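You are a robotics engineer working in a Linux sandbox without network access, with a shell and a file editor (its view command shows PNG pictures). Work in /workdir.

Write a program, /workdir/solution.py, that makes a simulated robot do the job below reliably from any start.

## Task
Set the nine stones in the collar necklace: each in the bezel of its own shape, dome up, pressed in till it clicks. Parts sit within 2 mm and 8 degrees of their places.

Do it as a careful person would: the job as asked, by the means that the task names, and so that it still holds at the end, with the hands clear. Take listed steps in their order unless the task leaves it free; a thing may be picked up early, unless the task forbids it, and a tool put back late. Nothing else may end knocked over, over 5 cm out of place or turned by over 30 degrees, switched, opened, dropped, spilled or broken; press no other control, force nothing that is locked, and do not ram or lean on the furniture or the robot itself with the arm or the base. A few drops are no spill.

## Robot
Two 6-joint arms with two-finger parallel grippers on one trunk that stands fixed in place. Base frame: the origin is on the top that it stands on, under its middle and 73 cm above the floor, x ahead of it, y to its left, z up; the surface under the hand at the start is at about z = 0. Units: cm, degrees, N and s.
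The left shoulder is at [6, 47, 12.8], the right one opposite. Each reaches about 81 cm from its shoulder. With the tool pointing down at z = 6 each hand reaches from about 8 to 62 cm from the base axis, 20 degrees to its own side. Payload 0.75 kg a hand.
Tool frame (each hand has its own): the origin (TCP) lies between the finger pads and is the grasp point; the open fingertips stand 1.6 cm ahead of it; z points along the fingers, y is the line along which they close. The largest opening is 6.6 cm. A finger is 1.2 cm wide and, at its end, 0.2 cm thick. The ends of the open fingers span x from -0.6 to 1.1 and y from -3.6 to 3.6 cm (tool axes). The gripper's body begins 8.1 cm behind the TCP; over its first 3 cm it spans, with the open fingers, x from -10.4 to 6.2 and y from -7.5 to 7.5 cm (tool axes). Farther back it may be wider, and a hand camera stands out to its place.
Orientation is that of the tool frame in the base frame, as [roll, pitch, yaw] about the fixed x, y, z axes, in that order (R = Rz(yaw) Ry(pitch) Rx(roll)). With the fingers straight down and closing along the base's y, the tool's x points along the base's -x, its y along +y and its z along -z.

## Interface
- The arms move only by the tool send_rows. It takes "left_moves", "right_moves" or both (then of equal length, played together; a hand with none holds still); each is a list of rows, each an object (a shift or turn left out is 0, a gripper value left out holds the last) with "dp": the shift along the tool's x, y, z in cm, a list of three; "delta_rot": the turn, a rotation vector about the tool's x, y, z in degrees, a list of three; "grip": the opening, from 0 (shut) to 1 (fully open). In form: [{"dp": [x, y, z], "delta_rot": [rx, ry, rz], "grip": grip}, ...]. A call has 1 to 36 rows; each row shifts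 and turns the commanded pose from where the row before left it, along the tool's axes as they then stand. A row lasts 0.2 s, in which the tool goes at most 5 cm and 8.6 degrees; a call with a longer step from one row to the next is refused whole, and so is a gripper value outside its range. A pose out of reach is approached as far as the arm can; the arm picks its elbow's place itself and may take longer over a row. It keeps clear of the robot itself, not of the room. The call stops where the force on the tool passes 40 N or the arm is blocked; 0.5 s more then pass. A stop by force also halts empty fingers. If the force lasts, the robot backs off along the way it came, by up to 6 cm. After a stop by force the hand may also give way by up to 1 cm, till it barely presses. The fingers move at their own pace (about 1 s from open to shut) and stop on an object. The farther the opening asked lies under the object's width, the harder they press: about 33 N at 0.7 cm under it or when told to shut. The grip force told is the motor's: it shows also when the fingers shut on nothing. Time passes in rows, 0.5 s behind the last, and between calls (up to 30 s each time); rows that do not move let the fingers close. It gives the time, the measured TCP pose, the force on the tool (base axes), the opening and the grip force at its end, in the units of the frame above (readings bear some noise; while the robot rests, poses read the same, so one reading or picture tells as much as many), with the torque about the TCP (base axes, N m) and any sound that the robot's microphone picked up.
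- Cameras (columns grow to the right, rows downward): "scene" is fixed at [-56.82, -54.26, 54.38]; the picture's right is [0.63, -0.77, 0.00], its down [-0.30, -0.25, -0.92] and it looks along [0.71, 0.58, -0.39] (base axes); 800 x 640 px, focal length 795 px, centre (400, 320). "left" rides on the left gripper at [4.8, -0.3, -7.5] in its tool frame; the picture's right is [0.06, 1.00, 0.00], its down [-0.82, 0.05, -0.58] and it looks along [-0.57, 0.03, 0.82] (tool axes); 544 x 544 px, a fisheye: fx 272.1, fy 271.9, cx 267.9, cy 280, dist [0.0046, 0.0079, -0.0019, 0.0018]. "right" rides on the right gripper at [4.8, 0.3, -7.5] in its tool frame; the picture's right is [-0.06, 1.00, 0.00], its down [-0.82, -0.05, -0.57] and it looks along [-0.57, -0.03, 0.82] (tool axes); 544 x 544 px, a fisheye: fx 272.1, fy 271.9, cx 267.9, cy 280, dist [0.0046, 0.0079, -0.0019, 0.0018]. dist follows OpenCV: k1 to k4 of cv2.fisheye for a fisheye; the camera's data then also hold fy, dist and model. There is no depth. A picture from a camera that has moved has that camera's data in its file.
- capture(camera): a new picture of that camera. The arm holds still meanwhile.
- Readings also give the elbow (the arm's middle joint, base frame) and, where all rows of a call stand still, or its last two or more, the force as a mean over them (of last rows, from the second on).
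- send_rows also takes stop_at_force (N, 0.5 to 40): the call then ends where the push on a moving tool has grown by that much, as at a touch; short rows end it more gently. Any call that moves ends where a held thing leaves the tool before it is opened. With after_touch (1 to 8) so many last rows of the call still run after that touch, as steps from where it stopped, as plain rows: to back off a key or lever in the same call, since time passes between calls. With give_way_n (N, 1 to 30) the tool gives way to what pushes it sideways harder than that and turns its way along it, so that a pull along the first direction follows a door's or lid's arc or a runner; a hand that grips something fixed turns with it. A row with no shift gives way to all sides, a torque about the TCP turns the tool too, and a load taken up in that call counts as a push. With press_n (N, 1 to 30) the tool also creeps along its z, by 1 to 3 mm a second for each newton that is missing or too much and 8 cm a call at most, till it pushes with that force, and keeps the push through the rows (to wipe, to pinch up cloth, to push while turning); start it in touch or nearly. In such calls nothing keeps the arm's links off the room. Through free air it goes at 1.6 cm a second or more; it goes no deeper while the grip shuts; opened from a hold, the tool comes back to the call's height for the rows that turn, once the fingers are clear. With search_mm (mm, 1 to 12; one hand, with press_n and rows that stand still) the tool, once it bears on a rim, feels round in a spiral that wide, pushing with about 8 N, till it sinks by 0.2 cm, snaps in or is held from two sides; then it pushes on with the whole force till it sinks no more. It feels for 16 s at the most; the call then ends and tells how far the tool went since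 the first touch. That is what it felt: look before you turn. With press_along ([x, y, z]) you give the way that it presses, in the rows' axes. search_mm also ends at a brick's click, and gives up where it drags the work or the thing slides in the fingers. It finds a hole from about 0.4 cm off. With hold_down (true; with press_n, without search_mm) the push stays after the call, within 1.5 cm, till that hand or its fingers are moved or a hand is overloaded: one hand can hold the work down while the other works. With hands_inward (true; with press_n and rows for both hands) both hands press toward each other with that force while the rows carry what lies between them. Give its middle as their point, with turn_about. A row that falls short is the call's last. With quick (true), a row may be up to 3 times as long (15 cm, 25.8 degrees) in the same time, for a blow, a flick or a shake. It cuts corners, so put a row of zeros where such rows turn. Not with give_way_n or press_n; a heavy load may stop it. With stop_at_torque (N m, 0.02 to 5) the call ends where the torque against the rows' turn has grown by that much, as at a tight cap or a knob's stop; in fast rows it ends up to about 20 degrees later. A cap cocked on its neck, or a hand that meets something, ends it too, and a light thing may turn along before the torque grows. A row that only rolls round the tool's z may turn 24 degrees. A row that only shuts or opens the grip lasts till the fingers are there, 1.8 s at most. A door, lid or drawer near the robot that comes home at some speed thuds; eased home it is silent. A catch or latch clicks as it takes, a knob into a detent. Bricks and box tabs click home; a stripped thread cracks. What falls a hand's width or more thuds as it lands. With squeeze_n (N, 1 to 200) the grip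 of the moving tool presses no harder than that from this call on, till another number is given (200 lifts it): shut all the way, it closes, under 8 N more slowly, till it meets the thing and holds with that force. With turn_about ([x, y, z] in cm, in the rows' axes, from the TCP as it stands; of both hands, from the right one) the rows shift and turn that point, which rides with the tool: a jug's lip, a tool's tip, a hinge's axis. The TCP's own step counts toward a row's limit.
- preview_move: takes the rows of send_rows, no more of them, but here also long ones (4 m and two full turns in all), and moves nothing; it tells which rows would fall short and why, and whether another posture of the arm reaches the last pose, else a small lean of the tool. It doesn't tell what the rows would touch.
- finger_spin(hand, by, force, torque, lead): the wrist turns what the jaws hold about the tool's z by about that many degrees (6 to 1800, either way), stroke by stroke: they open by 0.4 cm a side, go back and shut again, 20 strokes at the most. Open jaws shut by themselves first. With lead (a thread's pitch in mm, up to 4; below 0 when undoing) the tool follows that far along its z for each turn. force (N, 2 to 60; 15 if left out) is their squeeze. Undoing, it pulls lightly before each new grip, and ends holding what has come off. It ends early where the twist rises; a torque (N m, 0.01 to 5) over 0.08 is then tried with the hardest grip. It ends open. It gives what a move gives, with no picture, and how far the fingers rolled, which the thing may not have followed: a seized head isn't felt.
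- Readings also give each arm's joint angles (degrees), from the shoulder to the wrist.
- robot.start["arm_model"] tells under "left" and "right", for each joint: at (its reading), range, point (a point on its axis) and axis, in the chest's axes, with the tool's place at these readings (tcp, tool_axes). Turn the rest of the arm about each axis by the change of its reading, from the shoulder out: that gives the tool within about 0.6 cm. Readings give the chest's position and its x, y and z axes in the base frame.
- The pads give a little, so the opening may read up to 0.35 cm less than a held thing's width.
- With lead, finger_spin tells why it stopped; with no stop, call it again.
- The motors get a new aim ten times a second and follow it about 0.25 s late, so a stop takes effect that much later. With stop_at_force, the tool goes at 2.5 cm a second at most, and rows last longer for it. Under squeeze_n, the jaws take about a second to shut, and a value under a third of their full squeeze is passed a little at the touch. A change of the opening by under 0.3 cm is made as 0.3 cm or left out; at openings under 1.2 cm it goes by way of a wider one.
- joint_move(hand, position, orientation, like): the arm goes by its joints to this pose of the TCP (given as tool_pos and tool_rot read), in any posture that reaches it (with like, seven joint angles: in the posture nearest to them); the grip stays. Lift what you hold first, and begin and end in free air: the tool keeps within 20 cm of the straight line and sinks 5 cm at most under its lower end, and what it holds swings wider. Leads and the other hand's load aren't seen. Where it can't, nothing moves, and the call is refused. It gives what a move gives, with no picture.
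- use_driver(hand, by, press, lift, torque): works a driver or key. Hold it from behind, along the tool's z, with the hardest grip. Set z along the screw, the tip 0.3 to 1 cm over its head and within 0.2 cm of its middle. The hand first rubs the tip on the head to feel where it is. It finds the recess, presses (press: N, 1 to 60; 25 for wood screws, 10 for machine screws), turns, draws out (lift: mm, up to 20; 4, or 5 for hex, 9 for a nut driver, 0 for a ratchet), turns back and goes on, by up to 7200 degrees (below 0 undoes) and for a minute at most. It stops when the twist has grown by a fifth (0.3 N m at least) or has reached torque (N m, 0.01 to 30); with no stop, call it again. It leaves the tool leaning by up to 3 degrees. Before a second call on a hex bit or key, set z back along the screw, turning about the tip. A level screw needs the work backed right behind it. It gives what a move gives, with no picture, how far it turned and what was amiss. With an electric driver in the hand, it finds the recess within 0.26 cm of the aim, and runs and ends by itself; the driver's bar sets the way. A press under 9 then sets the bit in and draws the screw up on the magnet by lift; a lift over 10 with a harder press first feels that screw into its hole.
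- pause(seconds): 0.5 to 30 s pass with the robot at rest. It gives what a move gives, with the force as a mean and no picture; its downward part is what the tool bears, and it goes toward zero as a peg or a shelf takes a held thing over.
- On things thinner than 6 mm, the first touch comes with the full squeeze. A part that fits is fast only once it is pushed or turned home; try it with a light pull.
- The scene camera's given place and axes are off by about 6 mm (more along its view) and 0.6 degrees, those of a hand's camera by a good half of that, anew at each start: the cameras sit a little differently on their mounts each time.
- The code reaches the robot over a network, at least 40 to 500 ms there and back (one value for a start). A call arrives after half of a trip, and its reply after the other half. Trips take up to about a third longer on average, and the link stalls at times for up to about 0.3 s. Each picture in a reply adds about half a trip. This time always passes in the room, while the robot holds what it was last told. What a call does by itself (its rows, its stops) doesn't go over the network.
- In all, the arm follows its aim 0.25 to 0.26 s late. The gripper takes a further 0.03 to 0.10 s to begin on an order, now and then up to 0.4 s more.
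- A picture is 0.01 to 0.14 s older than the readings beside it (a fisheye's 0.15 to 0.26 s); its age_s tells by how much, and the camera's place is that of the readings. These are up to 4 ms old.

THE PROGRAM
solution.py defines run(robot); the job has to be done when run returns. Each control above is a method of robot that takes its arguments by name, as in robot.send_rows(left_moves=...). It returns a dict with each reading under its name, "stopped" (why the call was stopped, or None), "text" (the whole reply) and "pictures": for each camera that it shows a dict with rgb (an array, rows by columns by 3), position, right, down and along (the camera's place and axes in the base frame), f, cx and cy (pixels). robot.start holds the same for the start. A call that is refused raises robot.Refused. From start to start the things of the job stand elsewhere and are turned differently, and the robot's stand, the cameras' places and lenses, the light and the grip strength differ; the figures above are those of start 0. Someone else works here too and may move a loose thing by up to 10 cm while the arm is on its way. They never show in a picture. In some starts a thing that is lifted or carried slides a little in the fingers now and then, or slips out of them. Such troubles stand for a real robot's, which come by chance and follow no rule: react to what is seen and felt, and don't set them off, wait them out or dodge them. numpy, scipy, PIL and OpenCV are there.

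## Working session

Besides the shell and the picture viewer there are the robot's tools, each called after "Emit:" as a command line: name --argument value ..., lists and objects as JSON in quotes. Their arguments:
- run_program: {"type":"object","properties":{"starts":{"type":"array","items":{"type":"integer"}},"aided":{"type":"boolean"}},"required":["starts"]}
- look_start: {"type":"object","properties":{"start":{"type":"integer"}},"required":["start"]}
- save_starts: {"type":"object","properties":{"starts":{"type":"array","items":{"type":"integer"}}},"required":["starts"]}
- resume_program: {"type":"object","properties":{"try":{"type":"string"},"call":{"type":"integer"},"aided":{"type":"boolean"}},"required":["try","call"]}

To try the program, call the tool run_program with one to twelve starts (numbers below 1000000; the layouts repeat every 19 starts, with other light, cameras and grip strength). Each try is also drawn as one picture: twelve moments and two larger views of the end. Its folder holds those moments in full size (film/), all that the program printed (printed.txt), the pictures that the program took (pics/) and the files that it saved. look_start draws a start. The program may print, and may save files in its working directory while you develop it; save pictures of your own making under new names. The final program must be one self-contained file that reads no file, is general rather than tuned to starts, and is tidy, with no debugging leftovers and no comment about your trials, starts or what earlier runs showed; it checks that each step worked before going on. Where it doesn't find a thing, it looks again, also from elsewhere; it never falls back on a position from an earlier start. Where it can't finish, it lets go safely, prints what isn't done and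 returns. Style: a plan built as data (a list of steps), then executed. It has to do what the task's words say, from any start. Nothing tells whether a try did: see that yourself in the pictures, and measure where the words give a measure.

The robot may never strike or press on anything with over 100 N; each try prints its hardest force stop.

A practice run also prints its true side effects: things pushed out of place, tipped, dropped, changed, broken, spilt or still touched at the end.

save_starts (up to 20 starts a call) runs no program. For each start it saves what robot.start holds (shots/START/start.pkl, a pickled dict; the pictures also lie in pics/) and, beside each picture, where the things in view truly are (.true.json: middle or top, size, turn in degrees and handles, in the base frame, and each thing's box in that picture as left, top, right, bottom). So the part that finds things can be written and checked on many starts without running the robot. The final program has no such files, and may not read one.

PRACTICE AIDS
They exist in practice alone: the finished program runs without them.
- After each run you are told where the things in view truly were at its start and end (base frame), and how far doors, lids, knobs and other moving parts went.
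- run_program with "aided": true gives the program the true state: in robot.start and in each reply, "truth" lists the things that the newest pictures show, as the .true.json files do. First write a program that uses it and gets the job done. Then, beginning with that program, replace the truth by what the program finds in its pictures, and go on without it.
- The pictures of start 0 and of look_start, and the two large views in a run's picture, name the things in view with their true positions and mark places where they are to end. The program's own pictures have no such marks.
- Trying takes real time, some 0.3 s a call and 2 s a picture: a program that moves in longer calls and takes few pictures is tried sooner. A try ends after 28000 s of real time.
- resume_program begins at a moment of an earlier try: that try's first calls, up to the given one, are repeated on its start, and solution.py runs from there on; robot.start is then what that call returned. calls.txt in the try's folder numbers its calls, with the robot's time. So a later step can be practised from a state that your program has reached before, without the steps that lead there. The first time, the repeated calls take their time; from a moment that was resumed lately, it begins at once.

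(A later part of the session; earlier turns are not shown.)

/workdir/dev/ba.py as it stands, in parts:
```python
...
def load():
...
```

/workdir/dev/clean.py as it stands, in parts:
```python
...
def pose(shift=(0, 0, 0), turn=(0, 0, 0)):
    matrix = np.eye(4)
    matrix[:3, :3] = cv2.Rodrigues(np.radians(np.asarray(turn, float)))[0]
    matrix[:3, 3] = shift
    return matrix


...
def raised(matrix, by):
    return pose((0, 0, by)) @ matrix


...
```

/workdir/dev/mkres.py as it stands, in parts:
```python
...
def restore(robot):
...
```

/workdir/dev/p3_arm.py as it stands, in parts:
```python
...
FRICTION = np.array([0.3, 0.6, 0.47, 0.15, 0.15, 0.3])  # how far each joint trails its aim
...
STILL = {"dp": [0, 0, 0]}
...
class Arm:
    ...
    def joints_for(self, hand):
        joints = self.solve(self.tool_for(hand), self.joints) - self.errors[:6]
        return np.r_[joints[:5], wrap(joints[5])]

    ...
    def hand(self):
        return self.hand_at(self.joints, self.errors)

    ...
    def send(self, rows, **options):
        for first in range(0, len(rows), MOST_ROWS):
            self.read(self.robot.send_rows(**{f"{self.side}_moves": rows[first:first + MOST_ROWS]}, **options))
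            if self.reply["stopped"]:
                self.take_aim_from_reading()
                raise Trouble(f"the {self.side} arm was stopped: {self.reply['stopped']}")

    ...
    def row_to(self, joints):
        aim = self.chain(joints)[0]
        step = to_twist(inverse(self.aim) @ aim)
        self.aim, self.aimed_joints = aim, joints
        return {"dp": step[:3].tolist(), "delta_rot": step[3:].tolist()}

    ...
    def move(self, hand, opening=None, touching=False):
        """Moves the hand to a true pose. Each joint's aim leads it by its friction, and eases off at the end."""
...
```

View /workdir/v/b.png

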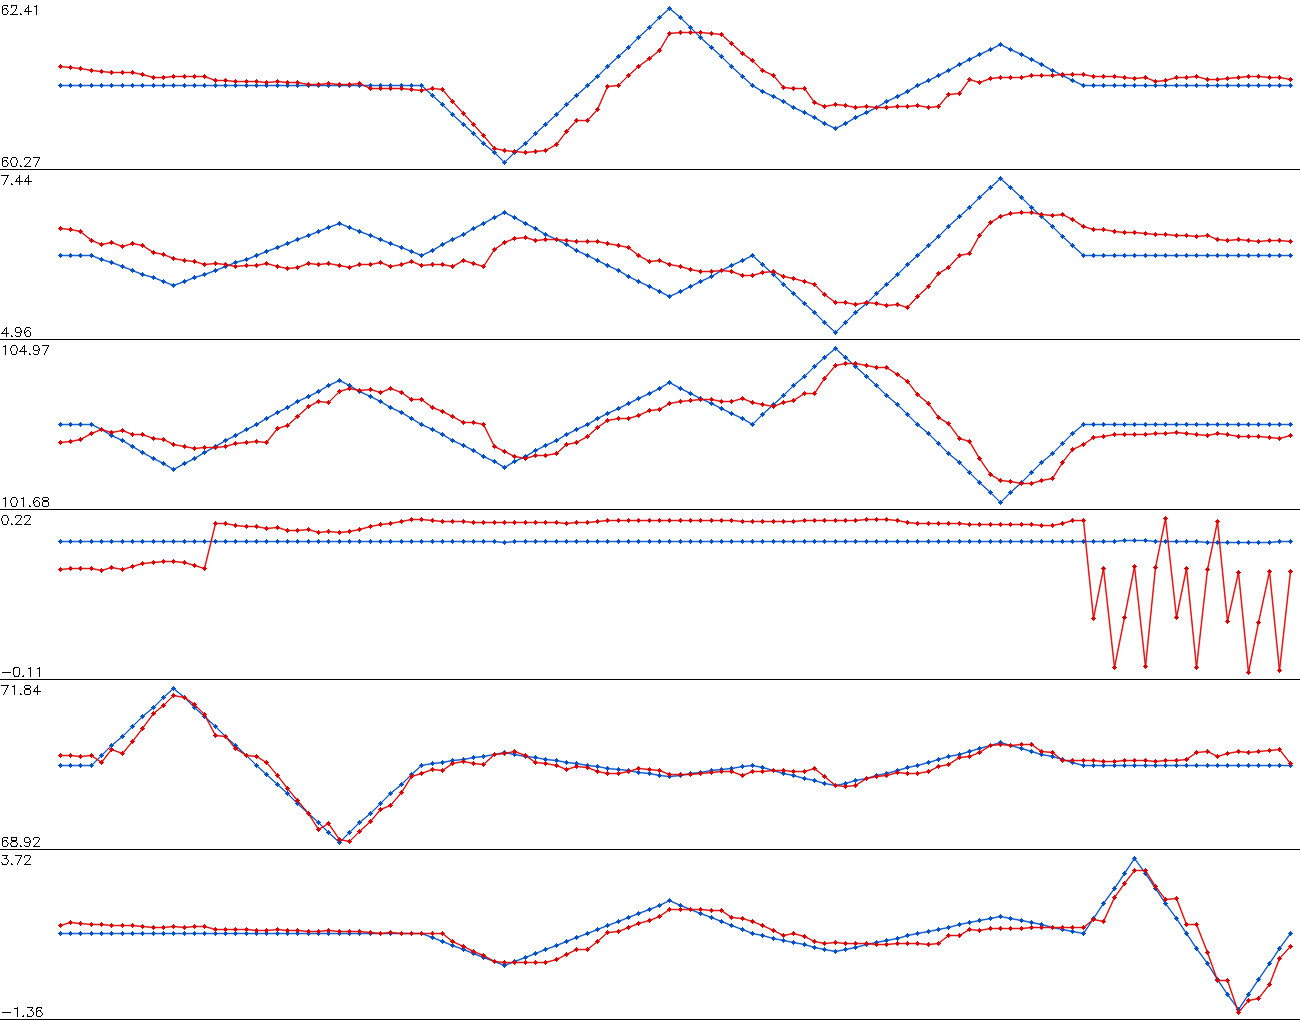

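```bash
cd /workdir/dev; python3 - <<'EOF'
import pickle
L=pickle.load(open('../runs/004_start0/log.pkl','rb'))
for i,e in enumerate(L['log']):
    o=e['out']
    if 'clock' in o and (36<i<56 or 100<i<116): print(i+1,e['tag'],o['left_tool_pos'],o['left_tool_rot'],o['left_joint angles'],o['left_elbow'])
L=pickle.load(open('../runs/006_start0/log.pkl','rb'))
for i,e in enumerate(L['log']):
    o=e['out']
    if 'clock' in o and (38<i<47): print(i+1,e['tag'],o['right_tool_pos'],o['right_tool_rot'],o['right_joint angles'],o['right_elbow'])
EOF
```

```text
38 z+1 [23.84, 14.31, 11.83] [-179.8, -0.1, 120.1] [61.3, 6.1, 0.0, 103.8, 0.2, 70.3, 1.3] [10.38, 39.02, 41.98]
39 x+1 [23.86, 14.24, 11.91] [-179.8, 0.0, 120.1] [61.3, 6.1, 0.0, 103.7, 0.2, 70.3, 1.3] [10.38, 39.02, 41.98]
40 x+1 [23.89, 14.2, 11.95] [-179.8, 0.1, 120.1] [61.3, 6.1, 0.0, 103.6, 0.2, 70.3, 1.2] [10.38, 39.02, 41.98]
41 x+1 [23.99, 14.25, 12.02] [-179.8, 0.1, 120.0] [61.1, 6.1, 0.0, 103.5, 0.2, 70.4, 1.1] [10.38, 39.02, 41.98]
42 x+1 [24.11, 14.25, 12.02] [-179.8, 0.1, 120.0] [61.0, 6.1, 0.0, 103.4, 0.2, 70.4, 0.9] [10.4, 39.1, 42.02]
43 x+1 [24.21, 14.29, 12.06] [-179.8, 0.2, 120.0] [60.8, 6.1, 0.0, 103.4, 0.2, 70.4, 0.7] [10.4, 39.1, 42.02]
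44 x+1 [24.31, 14.31, 12.11] [-179.8, 0.3, 120.0] [60.7, 6.1, 0.0, 103.2, 0.2, 70.5, 0.6] [10.5, 39.11, 42.01]
45 x+1 [24.5, 14.22, 12.16] [-179.8, 0.3, 120.0] [60.5, 6.3, 0.0, 102.8, 0.2, 70.6, 0.4] [10.5, 39.0, 41.97]
46 x+1 [24.54, 14.18, 12.15] [-179.8, 0.3, 120.0] [60.4, 6.4, 0.0, 102.7, 0.2, 70.6, 0.3] [10.6, 38.89, 41.99]
47 x-1 [24.57, 14.15, 12.16] [-179.8, 0.3, 120.0] [60.4, 6.4, 0.0, 102.7, 0.2, 70.6, 0.3] [10.6, 38.89, 41.91]
48 x-1 [24.6, 14.11, 12.17] [-179.8, 0.4, 120.0] [60.4, 6.4, 0.0, 102.6, 0.2, 70.5, 0.3] [10.6, 38.89, 41.91]
49 x-1 [24.6, 14.1, 12.16] [-179.8, 0.5, 120.0] [60.4, 6.4, 0.0, 102.6, 0.2, 70.5, 0.3] [10.6, 38.89, 41.91]
50 x-1 [24.59, 14.09, 12.15] [-179.8, 0.5, 120.0] [60.4, 6.4, 0.0, 102.7, 0.2, 70.4, 0.3] [10.6, 38.89, 41.91]
51 x-1 [24.54, 14.07, 12.13] [-179.8, 0.5, 120.0] [60.5, 6.4, 0.0, 102.7, 0.2, 70.4, 0.4] [10.6, 38.89, 41.91]
52 x-1 [24.4, 14.08, 12.05] [-179.8, 0.4, 120.0] [60.7, 6.4, 0.0, 102.9, 0.2, 70.3, 0.6] [10.5, 38.91, 41.9]
53 x-1 [24.29, 14.07, 12.03] [-179.8, 0.3, 120.0] [60.8, 6.4, 0.0, 102.9, 0.2, 70.3, 0.8] [10.5, 38.91, 41.9]
54 x-1 [24.26, 14.12, 11.97] [-179.8, 0.2, 120.0] [60.9, 6.4, 0.0, 103.1, 0.2, 70.3, 0.8] [10.5, 38.91, 41.9]
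55 x-1 [24.14, 14.13, 11.88] [-179.8, 0.1, 120.1] [61.0, 6.4, 0.0, 103.3, 0.2, 70.3, 0.9] [10.53, 38.89, 42.02]
56 x-1 [23.92, 14.09, 11.82] [-179.8, 0.0, 120.1] [61.3, 6.4, 0.0, 103.4, 0.2, 70.3, 1.3] [10.41, 38.89, 42.0]
102 y+1 [23.91, 13.88, 11.9] [-179.8, 0.0, 120.1] [61.5, 6.6, 0.0, 102.9, 0.2, 70.5, 1.4] [10.49, 38.8, 41.89]
103 yaw+1 [23.95, 13.99, 11.85] [-180.0, -0.1, 120.3] [61.5, 6.6, 0.0, 103.0, 0.0, 70.5, 1.7] [10.49, 38.8, 41.89]
104 yaw+1 [23.92, 13.98, 11.85] [-179.9, -0.1, 120.3] [61.5, 6.6, 0.0, 103.1, 0.1, 70.5, 1.7] [10.49, 38.8, 41.89]
105 yaw+1 [23.97, 14.03, 11.85] [179.9, -0.1, 121.0] [61.5, 6.6, 0.0, 103.1, -0.1, 70.5, 2.4] [10.49, 38.8, 41.89]
106 yaw+1 [23.94, 14.02, 11.86] [180.0, -0.1, 121.5] [61.5, 6.6, 0.0, 103.1, 0.0, 70.5, 2.9] [10.49, 38.8, 41.89]
107 yaw+1 [23.92, 14.0, 11.86] [-179.9, -0.1, 122.0] [61.4, 6.5, 0.0, 103.1, 0.1, 70.5, 3.4] [10.49, 38.8, 41.89]
108 yaw-1 [23.97, 14.04, 11.86] [179.9, -0.1, 121.9] [61.4, 6.5, 0.0, 103.1, -0.1, 70.5, 3.4] [10.49, 38.8, 41.89]
109 yaw-1 [23.94, 14.03, 11.86] [-179.9, -0.1, 121.5] [61.4, 6.5, 0.0, 103.2, 0.1, 70.5, 2.9] [10.49, 38.8, 41.89]
110 yaw-1 [23.9, 14.01, 11.87] [-179.8, -0.1, 121.1] [61.4, 6.5, 0.0, 103.2, 0.2, 70.5, 2.4] [10.49, 38.8, 41.89]
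111 yaw-1 [23.93, 14.04, 11.87] [180.0, -0.1, 121.0] [61.4, 6.5, 0.0, 103.1, 0.0, 70.6, 2.4] [10.49, 38.8, 41.89]
112 yaw-1 [23.9, 14.02, 11.88] [-179.9, -0.1, 120.2] [61.4, 6.5, 0.0, 103.1, 0.1, 70.6, 1.5] [10.41, 38.79, 41.89]
113 yaw-1 [23.94, 14.08, 11.89] [179.9, -0.2, 120.1] [61.4, 6.5, 0.0, 103.1, -0.1, 70.7, 1.5] [10.41, 38.79, 41.89]
114 yaw-1 [23.91, 14.05, 11.9] [-179.9, -0.2, 119.3] [61.4, 6.4, 0.0, 103.1, 0.1, 70.7, 0.7] [10.41, 38.79, 41.89]
115 yaw-1 [23.88, 14.03, 11.92] [-179.8, -0.1, 118.4] [61.4, 6.4, 0.0, 103.1, 0.2, 70.6, -0.3] [10.39, 38.91, 41.9]
116 yaw-1 [23.93, 14.06, 11.95] [180.0, -0.1, 118.3] [61.4, 6.4, 0.0, 103.1, 0.0, 70.7, -0.4] [10.4, 38.79, 41.9]
40 pick_up [15.92, -21.15, 4.21] [179.9, -2.0, -163.3] [67.8, -2.4, 0.0, 131.3, 2.1, 52.3, 49.7] [7.79, -42.58, 42.99]
41 pick_up [15.92, -21.11, 2.93] [179.6, -1.8, -163.1] [67.8, -0.6, 0.0, 132.4, 2.3, 49.1, 49.3] [8.11, -41.8, 42.91]
42 pick_up [15.98, -21.18, 2.9] [179.8, -1.7, -163.3] [67.8, -0.6, 0.0, 132.4, 2.0, 49.1, 49.7] [8.11, -41.8, 42.91]
43 pick_up [15.79, -21.31, 2.91] [180.0, -2.4, -163.3] [67.8, -0.6, 0.0, 132.4, 2.5, 49.7, 49.4] [8.11, -41.8, 42.91]
44 pick_up [15.94, -21.17, 2.88] [179.6, -1.8, -163.1] [67.8, -0.6, 0.0, 132.5, 2.2, 49.1, 49.4] [8.11, -41.8, 42.91]
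45 pick_up [15.89, -21.24, 2.9] [179.8, -2.0, -163.2] [67.8, -0.6, 0.0, 132.5, 2.2, 49.3, 49.5] [8.11, -41.8, 42.91]
46 pick_up [15.9, -21.22, 2.91] [179.8, -1.9, -163.3] [67.8, -0.6, 0.0, 132.4, 2.2, 49.3, 49.5] [8.11, -41.8, 42.91]
47 pick_up [15.91, -21.21, 2.91] [179.8, -1.9, -163.3] [67.8, -0.6, 0.0, 132.4, 2.2, 49.3, 49.5] [8.11, -41.8, 42.91]
```

```bash
cd /workdir/dev; cat > x4.py <<'EOF'
def run(robot):
    a=restore(robot); h0=a.hand   # h0: stone resting in the bezel
    a.move(raised(h0,1.0))
    for r in (0.0,0.1,0.16,0.24):
        for ang in ((0,90,180,270,45,225) if r else (0,0)):
            off=pose((r*np.cos(np.radians(ang)),r*np.sin(np.radians(ang)),0))
            a.friction=FRICTION*[1,1,1,.3,.5,1]
            a.move(off@raised(h0,0.9))
            a.move(off@raised(h0,0.45)); d1=a.hand[:3,3]-h0[:3,3]
            a.move(off@raised(h0,-0.15),touching=True); d2=a.hand[:3,3]-h0[:3,3]
            print(r,ang,'above',d1,'after',d2,'F',a.reply['right_wrist_force'],'IN' if d2[2]<0.13 else '')
            a.move(raised(a.hand,0.8),touching=True)
    o=robot.capture(camera='right')
    print([t for t in o['truth'] if 'oval' in t['name']][-1])
EOF
python3 mkres.py 006_start0 58 right x4.py
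```

```text
(no output)
```

Emit:
resume_program --try "006_start0" --call 58 --aided true

```text
start 0: the program ran to its end; ended at 282 s after 82 calls; force stops 0; side effects: collar stone3 is still touched; picture: runs/011_start0/film.png
truly, at the start (base frame, cm): teardrop stone middle [26.2, -20.9, 1.6], turned -12.0 degrees; oval stone middle [31.5, 13.9, 1.6], turned 145.0 degrees; oval stone middle [15.5, -21.0, 1.6], turned -70.0 degrees; square stone middle [20.5, -23.1, 1.6], turned 143.0 degrees; square stone middle [12.4, 23.7, 0.7], turned 160.0 degrees; hexagonal stone middle [25.2, 11.7, 1.6], turned -117.0 degrees; hexagonal stone middle [32.7, -20.6, 1.6], turned 161.0 degrees; round stone middle [18.5, 8.0, 1.6], turned 160.0 degrees; round stone middle [24.3, -33.3, 0.7], turned -64.0 degrees; collar necklace middle [22.5, -5.5, 1.9], turned -90.0 degrees; grey bead board middle [22.5, -5.5, 0.6], turned -90.0 degrees
truly, at the end (base frame, cm): teardrop stone middle [16.7, -5.4, 3.4], turned -87.0 degrees; oval stone middle [31.5, 14.0, 1.6], turned 145.0 degrees; oval stone middle [17.7, -8.6, 4.6], turned 94.0 degrees; square stone middle [20.5, -23.0, 1.6], turned 143.0 degrees; square stone middle [12.4, 23.7, 0.7], turned 160.0 degrees; hexagonal stone middle [25.2, 11.8, 1.6], turned -117.0 degrees; hexagonal stone middle [32.7, -20.5, 1.6], turned 161.0 degrees; round stone middle [18.5, 8.1, 1.6], turned 160.0 degrees; round stone middle [24.3, -33.3, 0.7], turned -64.0 degrees; collar necklace middle [22.5, -5.4, 1.9], turned -90.0 degrees; grey bead board middle [22.5, -5.4, 0.6], turned -90.0 degrees
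0.0 0 above [-0.05 -0.06  0.37] after [ 0.03 -0.   -0.03] F [-0.6, 0.4, 2.9] IN
0.0 0 above [-0.03 -0.2   0.5 ] after [0.03 0.08 0.06] F [-0.3, -1.9, 6.9] IN
0.1 0 above [ 0.   -0.13  0.35] after [0.04 0.06 0.08] F [-2.3, -5.5, 2.4] IN
0.1 90 above [0.04 0.2  0.45] after [ 0.01  0.06 -0.02] F [-0.2, -1.8, 3.4] IN
0.1 180 above [-0.18 -0.06  0.46] after [-0.03  0.04 -0.02] F [-1.0, -3.7, 3.2] IN
0.1 270 above [0.14 0.07 0.52] after [-0.02  0.03 -0.02] F [-0.4, -0.9, 0.9] IN
0.1 45 above [ 0.11 -0.1   0.4 ] after [-0.    0.05 -0.01] F [-0.6, -2.9, 1.3] IN
0.1 225 above [-0.01 -0.2   0.34] after [-0.01  0.06  0.  ] F [1.3, 3.8, 2.9] IN
0.16 0 above [0.31 0.05 0.51] after [ 0.19 -0.01  0.14] F [-0.3, -3.2, 3.6] 
0.16 90 above [ 0.01 -0.06  0.4 ] after [0.01 0.08 0.04] F [-0.6, -5.5, 4.0] IN
0.16 180 above [-0.15  0.    0.46] after [-0.    0.02  0.01] F [0.4, -3.5, -0.6] IN
0.16 270 above [-0.09 -0.32  0.51] after [0.05 0.05 0.01] F [-1.1, -0.1, 4.2] IN
0.16 45 above [0.12 0.14 0.3 ] after [0.03 0.03 0.01] F [-0.5, 0.0, 3.6] IN
0.16 225 above [-0.11 -0.13  0.41] after [-0.02  0.01 -0.01] F [0.9, 0.9, 3.1] IN
0.24 0 above [ 0.29 -0.01  0.46] after [0.27 0.01 0.15] F [0.1, -1.3, 7.9] 
0.24 90 above [-0.09  0.29  0.46] after [0.05 0.31 0.23] F [0.4, 1.4, 8.2] 
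0.24 180 above [-0.16 -0.02  0.4 ] after [ 0.    0.05 -0.01] F [0.1, -3.6, 0.6] IN
0.24 270 above [ 0.1  -0.26  0.48] after [ 0.12 -0.16  0.2 ] F [-0.8, -5.4, 3.8] 
0.24 45 above [0.16 0.29 0.47] after [0.18 0.18 0.2 ] F [-0.2, 1.5, 5.9] 
0.24 225 above [-0.19 -0.29  0.39] after [-0.1  -0.08  0.22] F [1.0, -0.5, 6.1] 
{'name': 'oval stone', 'centre': [17.7, -8.6, 4.6], 'size': [1.8, 2.5, 1.4], 'yaw': 94.0, 'tilt': 0, 'foot_top_z': [3.9, 5.3]}
```

```bash
cd /workdir/dev; cat > x5.py <<'EOF'
def run(robot):
    a=restore(robot); h0=a.hand
    a.move(raised(h0,1.0)); a.move(raised(h0,3.0)); a.move(raised(h0,2.0))
    bias=a.bias.copy(); fr=FRICTION*[.8,1,1,0,0,0]
    rng=np.random.default_rng(0)
    roll=np.eye(6)[5]
    def go(hand,style):
        goal=a.joints_for(hand); way=np.sign(goal-a.joints)
        lead=bias+way*fr
        q0=a.joints
        if style=='ease': shares=[.33,.67,.89,1]; tw=[0,0,0,0]
        if style=='jump': shares=[.5,1]; tw=[0,0]
        if style=='twitch': shares=[.33,.67,.89,1,1]; tw=[0,0,0,2,0]
        if style=='zigzag': shares=[.33,.67,.89,1,1,1]; tw=[1.5,-1.5,1.5,-1.5,1.5,0]
        if style=='bigtw': shares=[.33,.67,1,1]; tw=[0,0,4,0]
        rows=[a.row_to(q0+(goal-q0)*s+lead+t*roll) for s,t in zip(shares,tw)]+[STILL]*2
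        a.send(rows)
        return a.joints-goal,a.hand[:3,3]-hand[:3,3],way
    for style in ('ease','jump','twitch','zigzag','bigtw'):
        E=[]
        for i in range(10):
            off=pose(np.r_[rng.uniform(-.15,.15,2),0])
            a.send([a.row_to(a.joints_for(pose(np.r_[rng.uniform(-.15,.15,2),0])@raised(h0,3.0))+bias+fr*[0,-1,-1,0,0,0])]+[STILL])
            e,p,way=go(off@raised(h0,2.1+rng.uniform(0,.3)),style); E.append(np.r_[e,p])
            print(style,e,p,way)
        print('==',style,'mean',np.mean(E,0),'std',np.std(E,0))
EOF
python3 mkres.py 006_start0 58 right x5.py
```

```text
(no output)
```

Emit:
resume_program --try "006_start0" --call 58

```text
start 0: the program ran to its end; ended at 302 s after 103 calls; force stops 0; side effects: collar stone3 is still touched; picture: runs/012_start0/film.png
truly, at the start (base frame, cm): teardrop stone middle [26.2, -20.9, 1.6], turned -12.0 degrees; oval stone middle [31.5, 13.9, 1.6], turned 145.0 degrees; oval stone middle [15.5, -21.0, 1.6], turned -70.0 degrees; square stone middle [20.5, -23.1, 1.6], turned 143.0 degrees; square stone middle [12.4, 23.7, 0.7], turned 160.0 degrees; hexagonal stone middle [25.2, 11.7, 1.6], turned -117.0 degrees; hexagonal stone middle [32.7, -20.6, 1.6], turned 161.0 degrees; round stone middle [18.5, 8.0, 1.6], turned 160.0 degrees; round stone middle [24.3, -33.3, 0.7], turned -64.0 degrees; collar necklace middle [22.5, -5.5, 1.9], turned -90.0 degrees; grey bead board middle [22.5, -5.5, 0.6], turned -90.0 degrees
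truly, at the end (base frame, cm): teardrop stone middle [16.7, -5.4, 3.4], turned -87.0 degrees; oval stone middle [31.5, 13.9, 1.6], turned 145.0 degrees; oval stone middle [17.8, -8.7, 5.7], turned 92.0 degrees; square stone middle [20.5, -23.1, 1.6], turned 143.0 degrees; square stone middle [12.4, 23.7, 0.7], turned 160.0 degrees; hexagonal stone middle [25.2, 11.7, 1.6], turned -117.0 degrees; hexagonal stone middle [32.7, -20.6, 1.6], turned 161.0 degrees; round stone middle [18.5, 8.0, 1.6], turned 160.0 degrees; round stone middle [24.3, -33.3, 0.7], turned -64.0 degrees; collar necklace middle [22.5, -5.4, 1.9], turned -90.0 degrees; grey bead board middle [22.5, -5.5, 0.6], turned -90.0 degrees
0.03 -0.05] [ 0.03 -0.07 -0.11] [-1.  1.  1. -1. -1. -1.]
twitch [-0.18 -0.    0.07 -0.02  0.03  0.63] [ 0.11 -0.09 -0.03] [ 1.  1.  1. -1. -1.  1.]
twitch [-0.05 -0.01  0.23  0.19 -0.07  0.26] [-0.06 -0.1  -0.1 ] [ 1.  1.  1. -1. -1. -1.]
twitch [-0.05 -0.03  0.47  0.13 -0.1   0.28] [-0.08 -0.23 -0.2 ] [-1.  1.  1. -1. -1. -1.]
== twitch mean [-0.08  0.06  0.15  0.16  0.03  0.24 -0.03 -0.11 -0.11] std [0.05 0.11 0.13 0.09 0.1  0.22 0.05 0.06 0.07]
zigzag [-0.12 -0.17  0.31  0.14 -0.21  0.12] [ 0.01 -0.1  -0.03] [ 1.  1.  1. -1. -1. -1.]
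zigzag [-0.1  -0.09  0.42  0.25 -0.37 -0.02] [-0.04 -0.09 -0.14] [-1.  1.  1. -1. -1. -1.]
zigzag [ 0.02  0.07  0.27  0.05 -0.12  0.19] [-0.06 -0.11 -0.18] [ 1.  1.  1. -1. -1.  1.]
zigzag [-0.07  0.02  0.16  0.27  0.09  0.21] [-0.08 -0.12 -0.09] [-1.  1.  1. -1. -1. -1.]
zigzag [ 0.07 -0.06  0.03  0.23  0.08  0.67] [-0.13 -0.    0.02] [ 1.  1. -1. -1. -1. -1.]
zigzag [-0.1   0.01  0.41  0.28  0.17  0.17] [-0.11 -0.29 -0.2 ] [-1.  1.  1. -1. -1. -1.]
zigzag [0.04 0.12 0.18 0.23 0.08 0.23] [-0.14 -0.11 -0.17] [-1.  1.  1. -1. -1. -1.]
zigzag [-0.1  -0.06  0.26 -0.13 -0.13  0.35] [ 0.08 -0.13 -0.07] [ 1.  1.  1. -1. -1.  1.]
zigzag [-0.12  0.15  0.03  0.26  0.09  0.16] [-0.03 -0.06 -0.12] [ 1.  1.  1.  1. -1.  1.]
zigzag [-0.01  0.    0.08 -0.02  0.01  0.59] [-0.   -0.06 -0.04] [-1.  1.  1. -1. -1. -1.]
== zigzag mean [-0.05 -0.    0.21  0.16 -0.03  0.27 -0.05 -0.11 -0.1 ] std [0.07 0.09 0.14 0.13 0.16 0.2  0.07 0.07 0.07]
bigtw [-0.11 -0.03  0.02  0.29  0.19  0.16] [-0.05 -0.07  0.01] [ 1.  1.  1. -1. -1.  1.]
bigtw [-0.02  0.04  0.13  0.22 -0.12  0.38] [-0.07 -0.02 -0.09] [ 1.  1.  1. -1. -1.  1.]
bigtw [-0.02  0.02  0.12  0.32 -0.06 -0.07] [-0.11 -0.02 -0.07] [ 1.  1.  1. -1. -1. -1.]
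bigtw [-0.01 -0.09  0.24  0.16  0.09  0.32] [-0.09 -0.15 -0.05] [-1.  1.  1. -1. -1. -1.]
bigtw [ 0.   -0.06  0.11  0.19  0.1   0.32] [-0.09 -0.07 -0.01] [-1.  1.  1. -1. -1. -1.]
bigtw [-0.07 -0.15  0.44  0.01 -0.3   0.52] [ 0.   -0.15 -0.11] [ 1.  1.  1. -1. -1. -1.]
bigtw [-0.04 -0.04  0.21  0.3   0.01  0.22] [-0.11 -0.1  -0.07] [ 1.  1.  1. -1. -1. -1.]
bigtw [-0.01  0.05  0.22  0.29 -0.09  0.05] [-0.11 -0.07 -0.14] [ 1.  1.  1. -1. -1.  1.]
bigtw [-0.17  0.12 -0.05  0.23 -0.03  0.53] [ 0.05  0.01 -0.06] [ 1.  1. -1. -1. -1.  1.]
bigtw [-0.06 -0.03  0.2   0.29  0.01  0.01] [-0.09 -0.1  -0.07] [ 1.  1.  1. -1. -1.  1.]
== bigtw mean [-0.05 -0.02  0.16  0.23 -0.02  0.24 -0.07 -0.07 -0.07] std [0.05 0.07 0.13 0.09 0.13 0.2  0.05 0.05 0.04]
```

```bash
cd /workdir; cat runs/012_start0/printed.txt
```

```text
ease [0.09 0.03 0.45 0.25 0.21 0.17] [-0.24 -0.29 -0.24] [-1.  1.  1. -1. -1. -1.]
ease [ 0.03 -0.1   0.17  0.22 -0.01  0.23] [-0.11 -0.05 -0.01] [-1.  1.  1. -1. -1. -1.]
ease [0.05 0.11 0.01 0.12 0.22 0.09] [-0.1  -0.08 -0.08] [-1.  1.  1. -1. -1. -1.]
ease [-0.23  0.11 -0.12  0.12  0.36 -0.09] [ 0.09 -0.11 -0.02] [ 1.  1.  1. -1. -1.  1.]
ease [-0.05  0.26 -0.26 -0.01  0.41  0.15] [ 0.03 -0.04 -0.06] [ 1.  1.  1.  1. -1. -1.]
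ease [-0.07  0.04  0.1   0.   -0.14  0.03] [ 0.05 -0.03 -0.07] [ 1.  1.  1.  1. -1.  1.]
ease [-0.05  0.23 -0.15  0.23  0.29  0.14] [-0.05 -0.03 -0.09] [-1.  1.  1. -1. -1. -1.]
ease [-0.04  0.21  0.1   0.13  0.03  0.2 ] [-0.04 -0.09 -0.19] [ 1.  1.  1. -1. -1. -1.]
ease [ 0.13  0.26 -0.06  0.1   0.24  0.29] [-0.14 -0.04 -0.15] [-1.  1.  1. -1. -1. -1.]
ease [ 0.15  0.14 -0.02  0.1   0.31  0.4 ] [-0.16 -0.08 -0.09] [-1.  1.  1. -1. -1. -1.]
== ease mean [-0.    0.13  0.02  0.13  0.19  0.16 -0.07 -0.08 -0.1 ] std [0.11 0.11 0.19 0.08 0.17 0.13 0.1  0.07 0.07]
jump [0.   0.18 0.06 0.16 0.01 0.13] [-0.07 -0.04 -0.15] [-1.  1.  1. -1. -1. -1.]
jump [-0.14 -0.16  0.25  0.17 -0.26 -0.02] [ 0.03 -0.05 -0.01] [ 1.  1.  1. -1. -1.  1.]
jump [ 0.01 -0.1   0.37  0.08 -0.14  0.08] [-0.08 -0.14 -0.11] [-1.  1.  1. -1. -1. -1.]
jump [ 0.06 -0.17  0.32  0.22 -0.09 -0.03] [-0.15 -0.1  -0.04] [-1.  1.  1. -1. -1.  1.]
jump [-0.01  0.03  0.16  0.26  0.08  0.07] [-0.11 -0.1  -0.1 ] [ 1.  1.  1. -1. -1. -1.]
jump [-0.01  0.07 -0.19  0.19  0.27  0.11] [-0.05  0.02  0.04] [ 1.  1.  1. -1. -1. -1.]
jump [ 0.01  0.13 -0.08  0.26  0.23 -0.01] [-0.1  -0.02 -0.06] [-1.  1.  1. -1. -1. -1.]
jump [-0.03  0.26 -0.1   0.23  0.21  0.07] [-0.07 -0.03 -0.14] [ 1.  1.  1. -1. -1. -1.]
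jump [-0.03  0.2  -0.    0.23  0.17 -0.03] [-0.08 -0.07 -0.14] [-1.  1.  1. -1. -1. -1.]
jump [ 0.03  0.31 -0.23  0.2   0.39  0.14] [-0.1  -0.01 -0.11] [-1.  1.  1. -1. -1. -1.]
== jump mean [-0.01  0.08  0.05  0.2   0.09  0.05 -0.08 -0.05 -0.08] std [0.05 0.16 0.2  0.05 0.19 0.06 0.04 0.05 0.06]
twitch [-0.06  0.17  0.2   0.07  0.16  0.4 ] [-0.04 -0.2  -0.22] [ 1.  1.  1. -1. -1. -1.]
twitch [-0.05  0.22 -0.02  0.19  0.27 -0.14] [-0.06 -0.1  -0.14] [ 1.  1.  1. -1. -1. -1.]
twitch [-0.07  0.26  0.    0.27  0.01  0.31] [-0.05 -0.02 -0.18] [-1.  1.  1. -1. -1. -1.]
twitch [-0.02 -0.04  0.14  0.08  0.02  0.34] [-0.04 -0.08 -0.04] [ 1.  1.  1. -1. -1. -1.]
twitch [-0.08 -0.04  0.13  0.19  0.06  0.33] [-0.04 -0.09 -0.03] [ 1.  1.  1. -1. -1. -1.]
twitch [-0.1   0.02  0.16  0.29 -0.    0.07] [-0.06 -0.09 -0.09] [ 1.  1.  1. -1. -1.  1.]
twitch [-0.16  0.09  0.09  0.18 -0.03 -0.05] [ 0.03 -0.07 -0.11] [-1.  1.  1. -1. -1. -1.]
twitch [-0.18 -0.    0.07 -0.02  0.03  0.63] [ 0.11 -0.09 -0.03] [ 1.  1.  1. -1. -1.  1.]
twitch [-0.05 -0.01  0.23  0.19 -0.07  0.26] [-0.06 -0.1  -0.1 ] [ 1.  1.  1. -1. -1. -1.]
twitch [-0.05 -0.03  0.47  0.13 -0.1   0.28] [-0.08 -0.23 -0.2 ] [-1.  1.  1. -1. -1. -1.]
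== twitch mean [-0.08  0.06  0.15  0.16  0.03  0.24 -0.03 -0.11 -0.11] std [0.05 0.11 0.13 0.09 0.1  0.22 0.05 0.06 0.07]
zigzag [-0.12 -0.17  0.31  0.14 -0.21  0.12] [ 0.01 -0.1  -0.03] [ 1.  1.  1. -1. -1. -1.]
zigzag [-0.1  -0.09  0.42  0.25 -0.37 -0.02] [-0.04 -0.09 -0.14] [-1.  1.  1. -1. -1. -1.]
zigzag [ 0.02  0.07  0.27  0.05 -0.12  0.19] [-0.06 -0.11 -0.18] [ 1.  1.  1. -1. -1.  1.]
zigzag [-0.07  0.02  0.16  0.27  0.09  0.21] [-0.08 -0.12 -0.09] [-1.  1.  1. -1. -1. -1.]
zigzag [ 0.07 -0.06  0.03  0.23  0.08  0.67] [-0.13 -0.    0.02] [ 1.  1. -1. -1. -1. -1.]
zigzag [-0.1   0.01  0.41  0.28  0.17  0.17] [-0.11 -0.29 -0.2 ] [-1.  1.  1. -1. -1. -1.]
zigzag [0.04 0.12 0.18 0.23 0.08 0.23] [-0.14 -0.11 -0.17] [-1.  1.  1. -1. -1. -1.]
zigzag [-0.1  -0.06  0.26 -0.13 -0.13  0.35] [ 0.08 -0.13 -0.07] [ 1.  1.  1. -1. -1.  1.]
zigzag [-0.12  0.15  0.03  0.26  0.09  0.16] [-0.03 -0.06 -0.12] [ 1.  1.  1.  1. -1.  1.]
zigzag [-0.01  0.    0.08 -0.02  0.01  0.59] [-0.   -0.06 -0.04] [-1.  1.  1. -1. -1. -1.]
== zigzag mean [-0.05 -0.    0.21  0.16 -0.03  0.27 -0.05 -0.11 -0.1 ] std [0.07 0.09 0.14 0.13 0.16 0.2  0.07 0.07 0.07]
bigtw [-0.11 -0.03  0.02  0.29  0.19  0.16] [-0.05 -0.07  0.01] [ 1.  1.  1. -1. -1.  1.]
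bigtw [-0.02  0.04  0.13  0.22 -0.12  0.38] [-0.07 -0.02 -0.09] [ 1.  1.  1. -1. -1.  1.]
bigtw [-0.02  0.02  0.12  0.32 -0.06 -0.07] [-0.11 -0.02 -0.07] [ 1.  1.  1. -1. -1. -1.]
bigtw [-0.01 -0.09  0.24  0.16  0.09  0.32] [-0.09 -0.15 -0.05] [-1.  1.  1. -1. -1. -1.]
bigtw [ 0.   -0.06  0.11  0.19  0.1   0.32] [-0.09 -0.07 -0.01] [-1.  1.  1. -1. -1. -1.]
bigtw [-0.07 -0.15  0.44  0.01 -0.3   0.52] [ 0.   -0.15 -0.11] [ 1.  1.  1. -1. -1. -1.]
bigtw [-0.04 -0.04  0.21  0.3   0.01  0.22] [-0.11 -0.1  -0.07] [ 1.  1.  1. -1. -1. -1.]
bigtw [-0.01  0.05  0.22  0.29 -0.09  0.05] [-0.11 -0.07 -0.14] [ 1.  1.  1. -1. -1.  1.]
bigtw [-0.17  0.12 -0.05  0.23 -0.03  0.53] [ 0.05  0.01 -0.06] [ 1.  1. -1. -1. -1.  1.]
bigtw [-0.06 -0.03  0.2   0.29  0.01  0.01] [-0.09 -0.1  -0.07] [ 1.  1.  1. -1. -1.  1.]
== bigtw mean [-0.05 -0.02  0.16  0.23 -0.02  0.24 -0.07 -0.07 -0.07] std [0.05 0.07 0.13 0.09 0.13 0.2  0.05 0.05 0.04]
```

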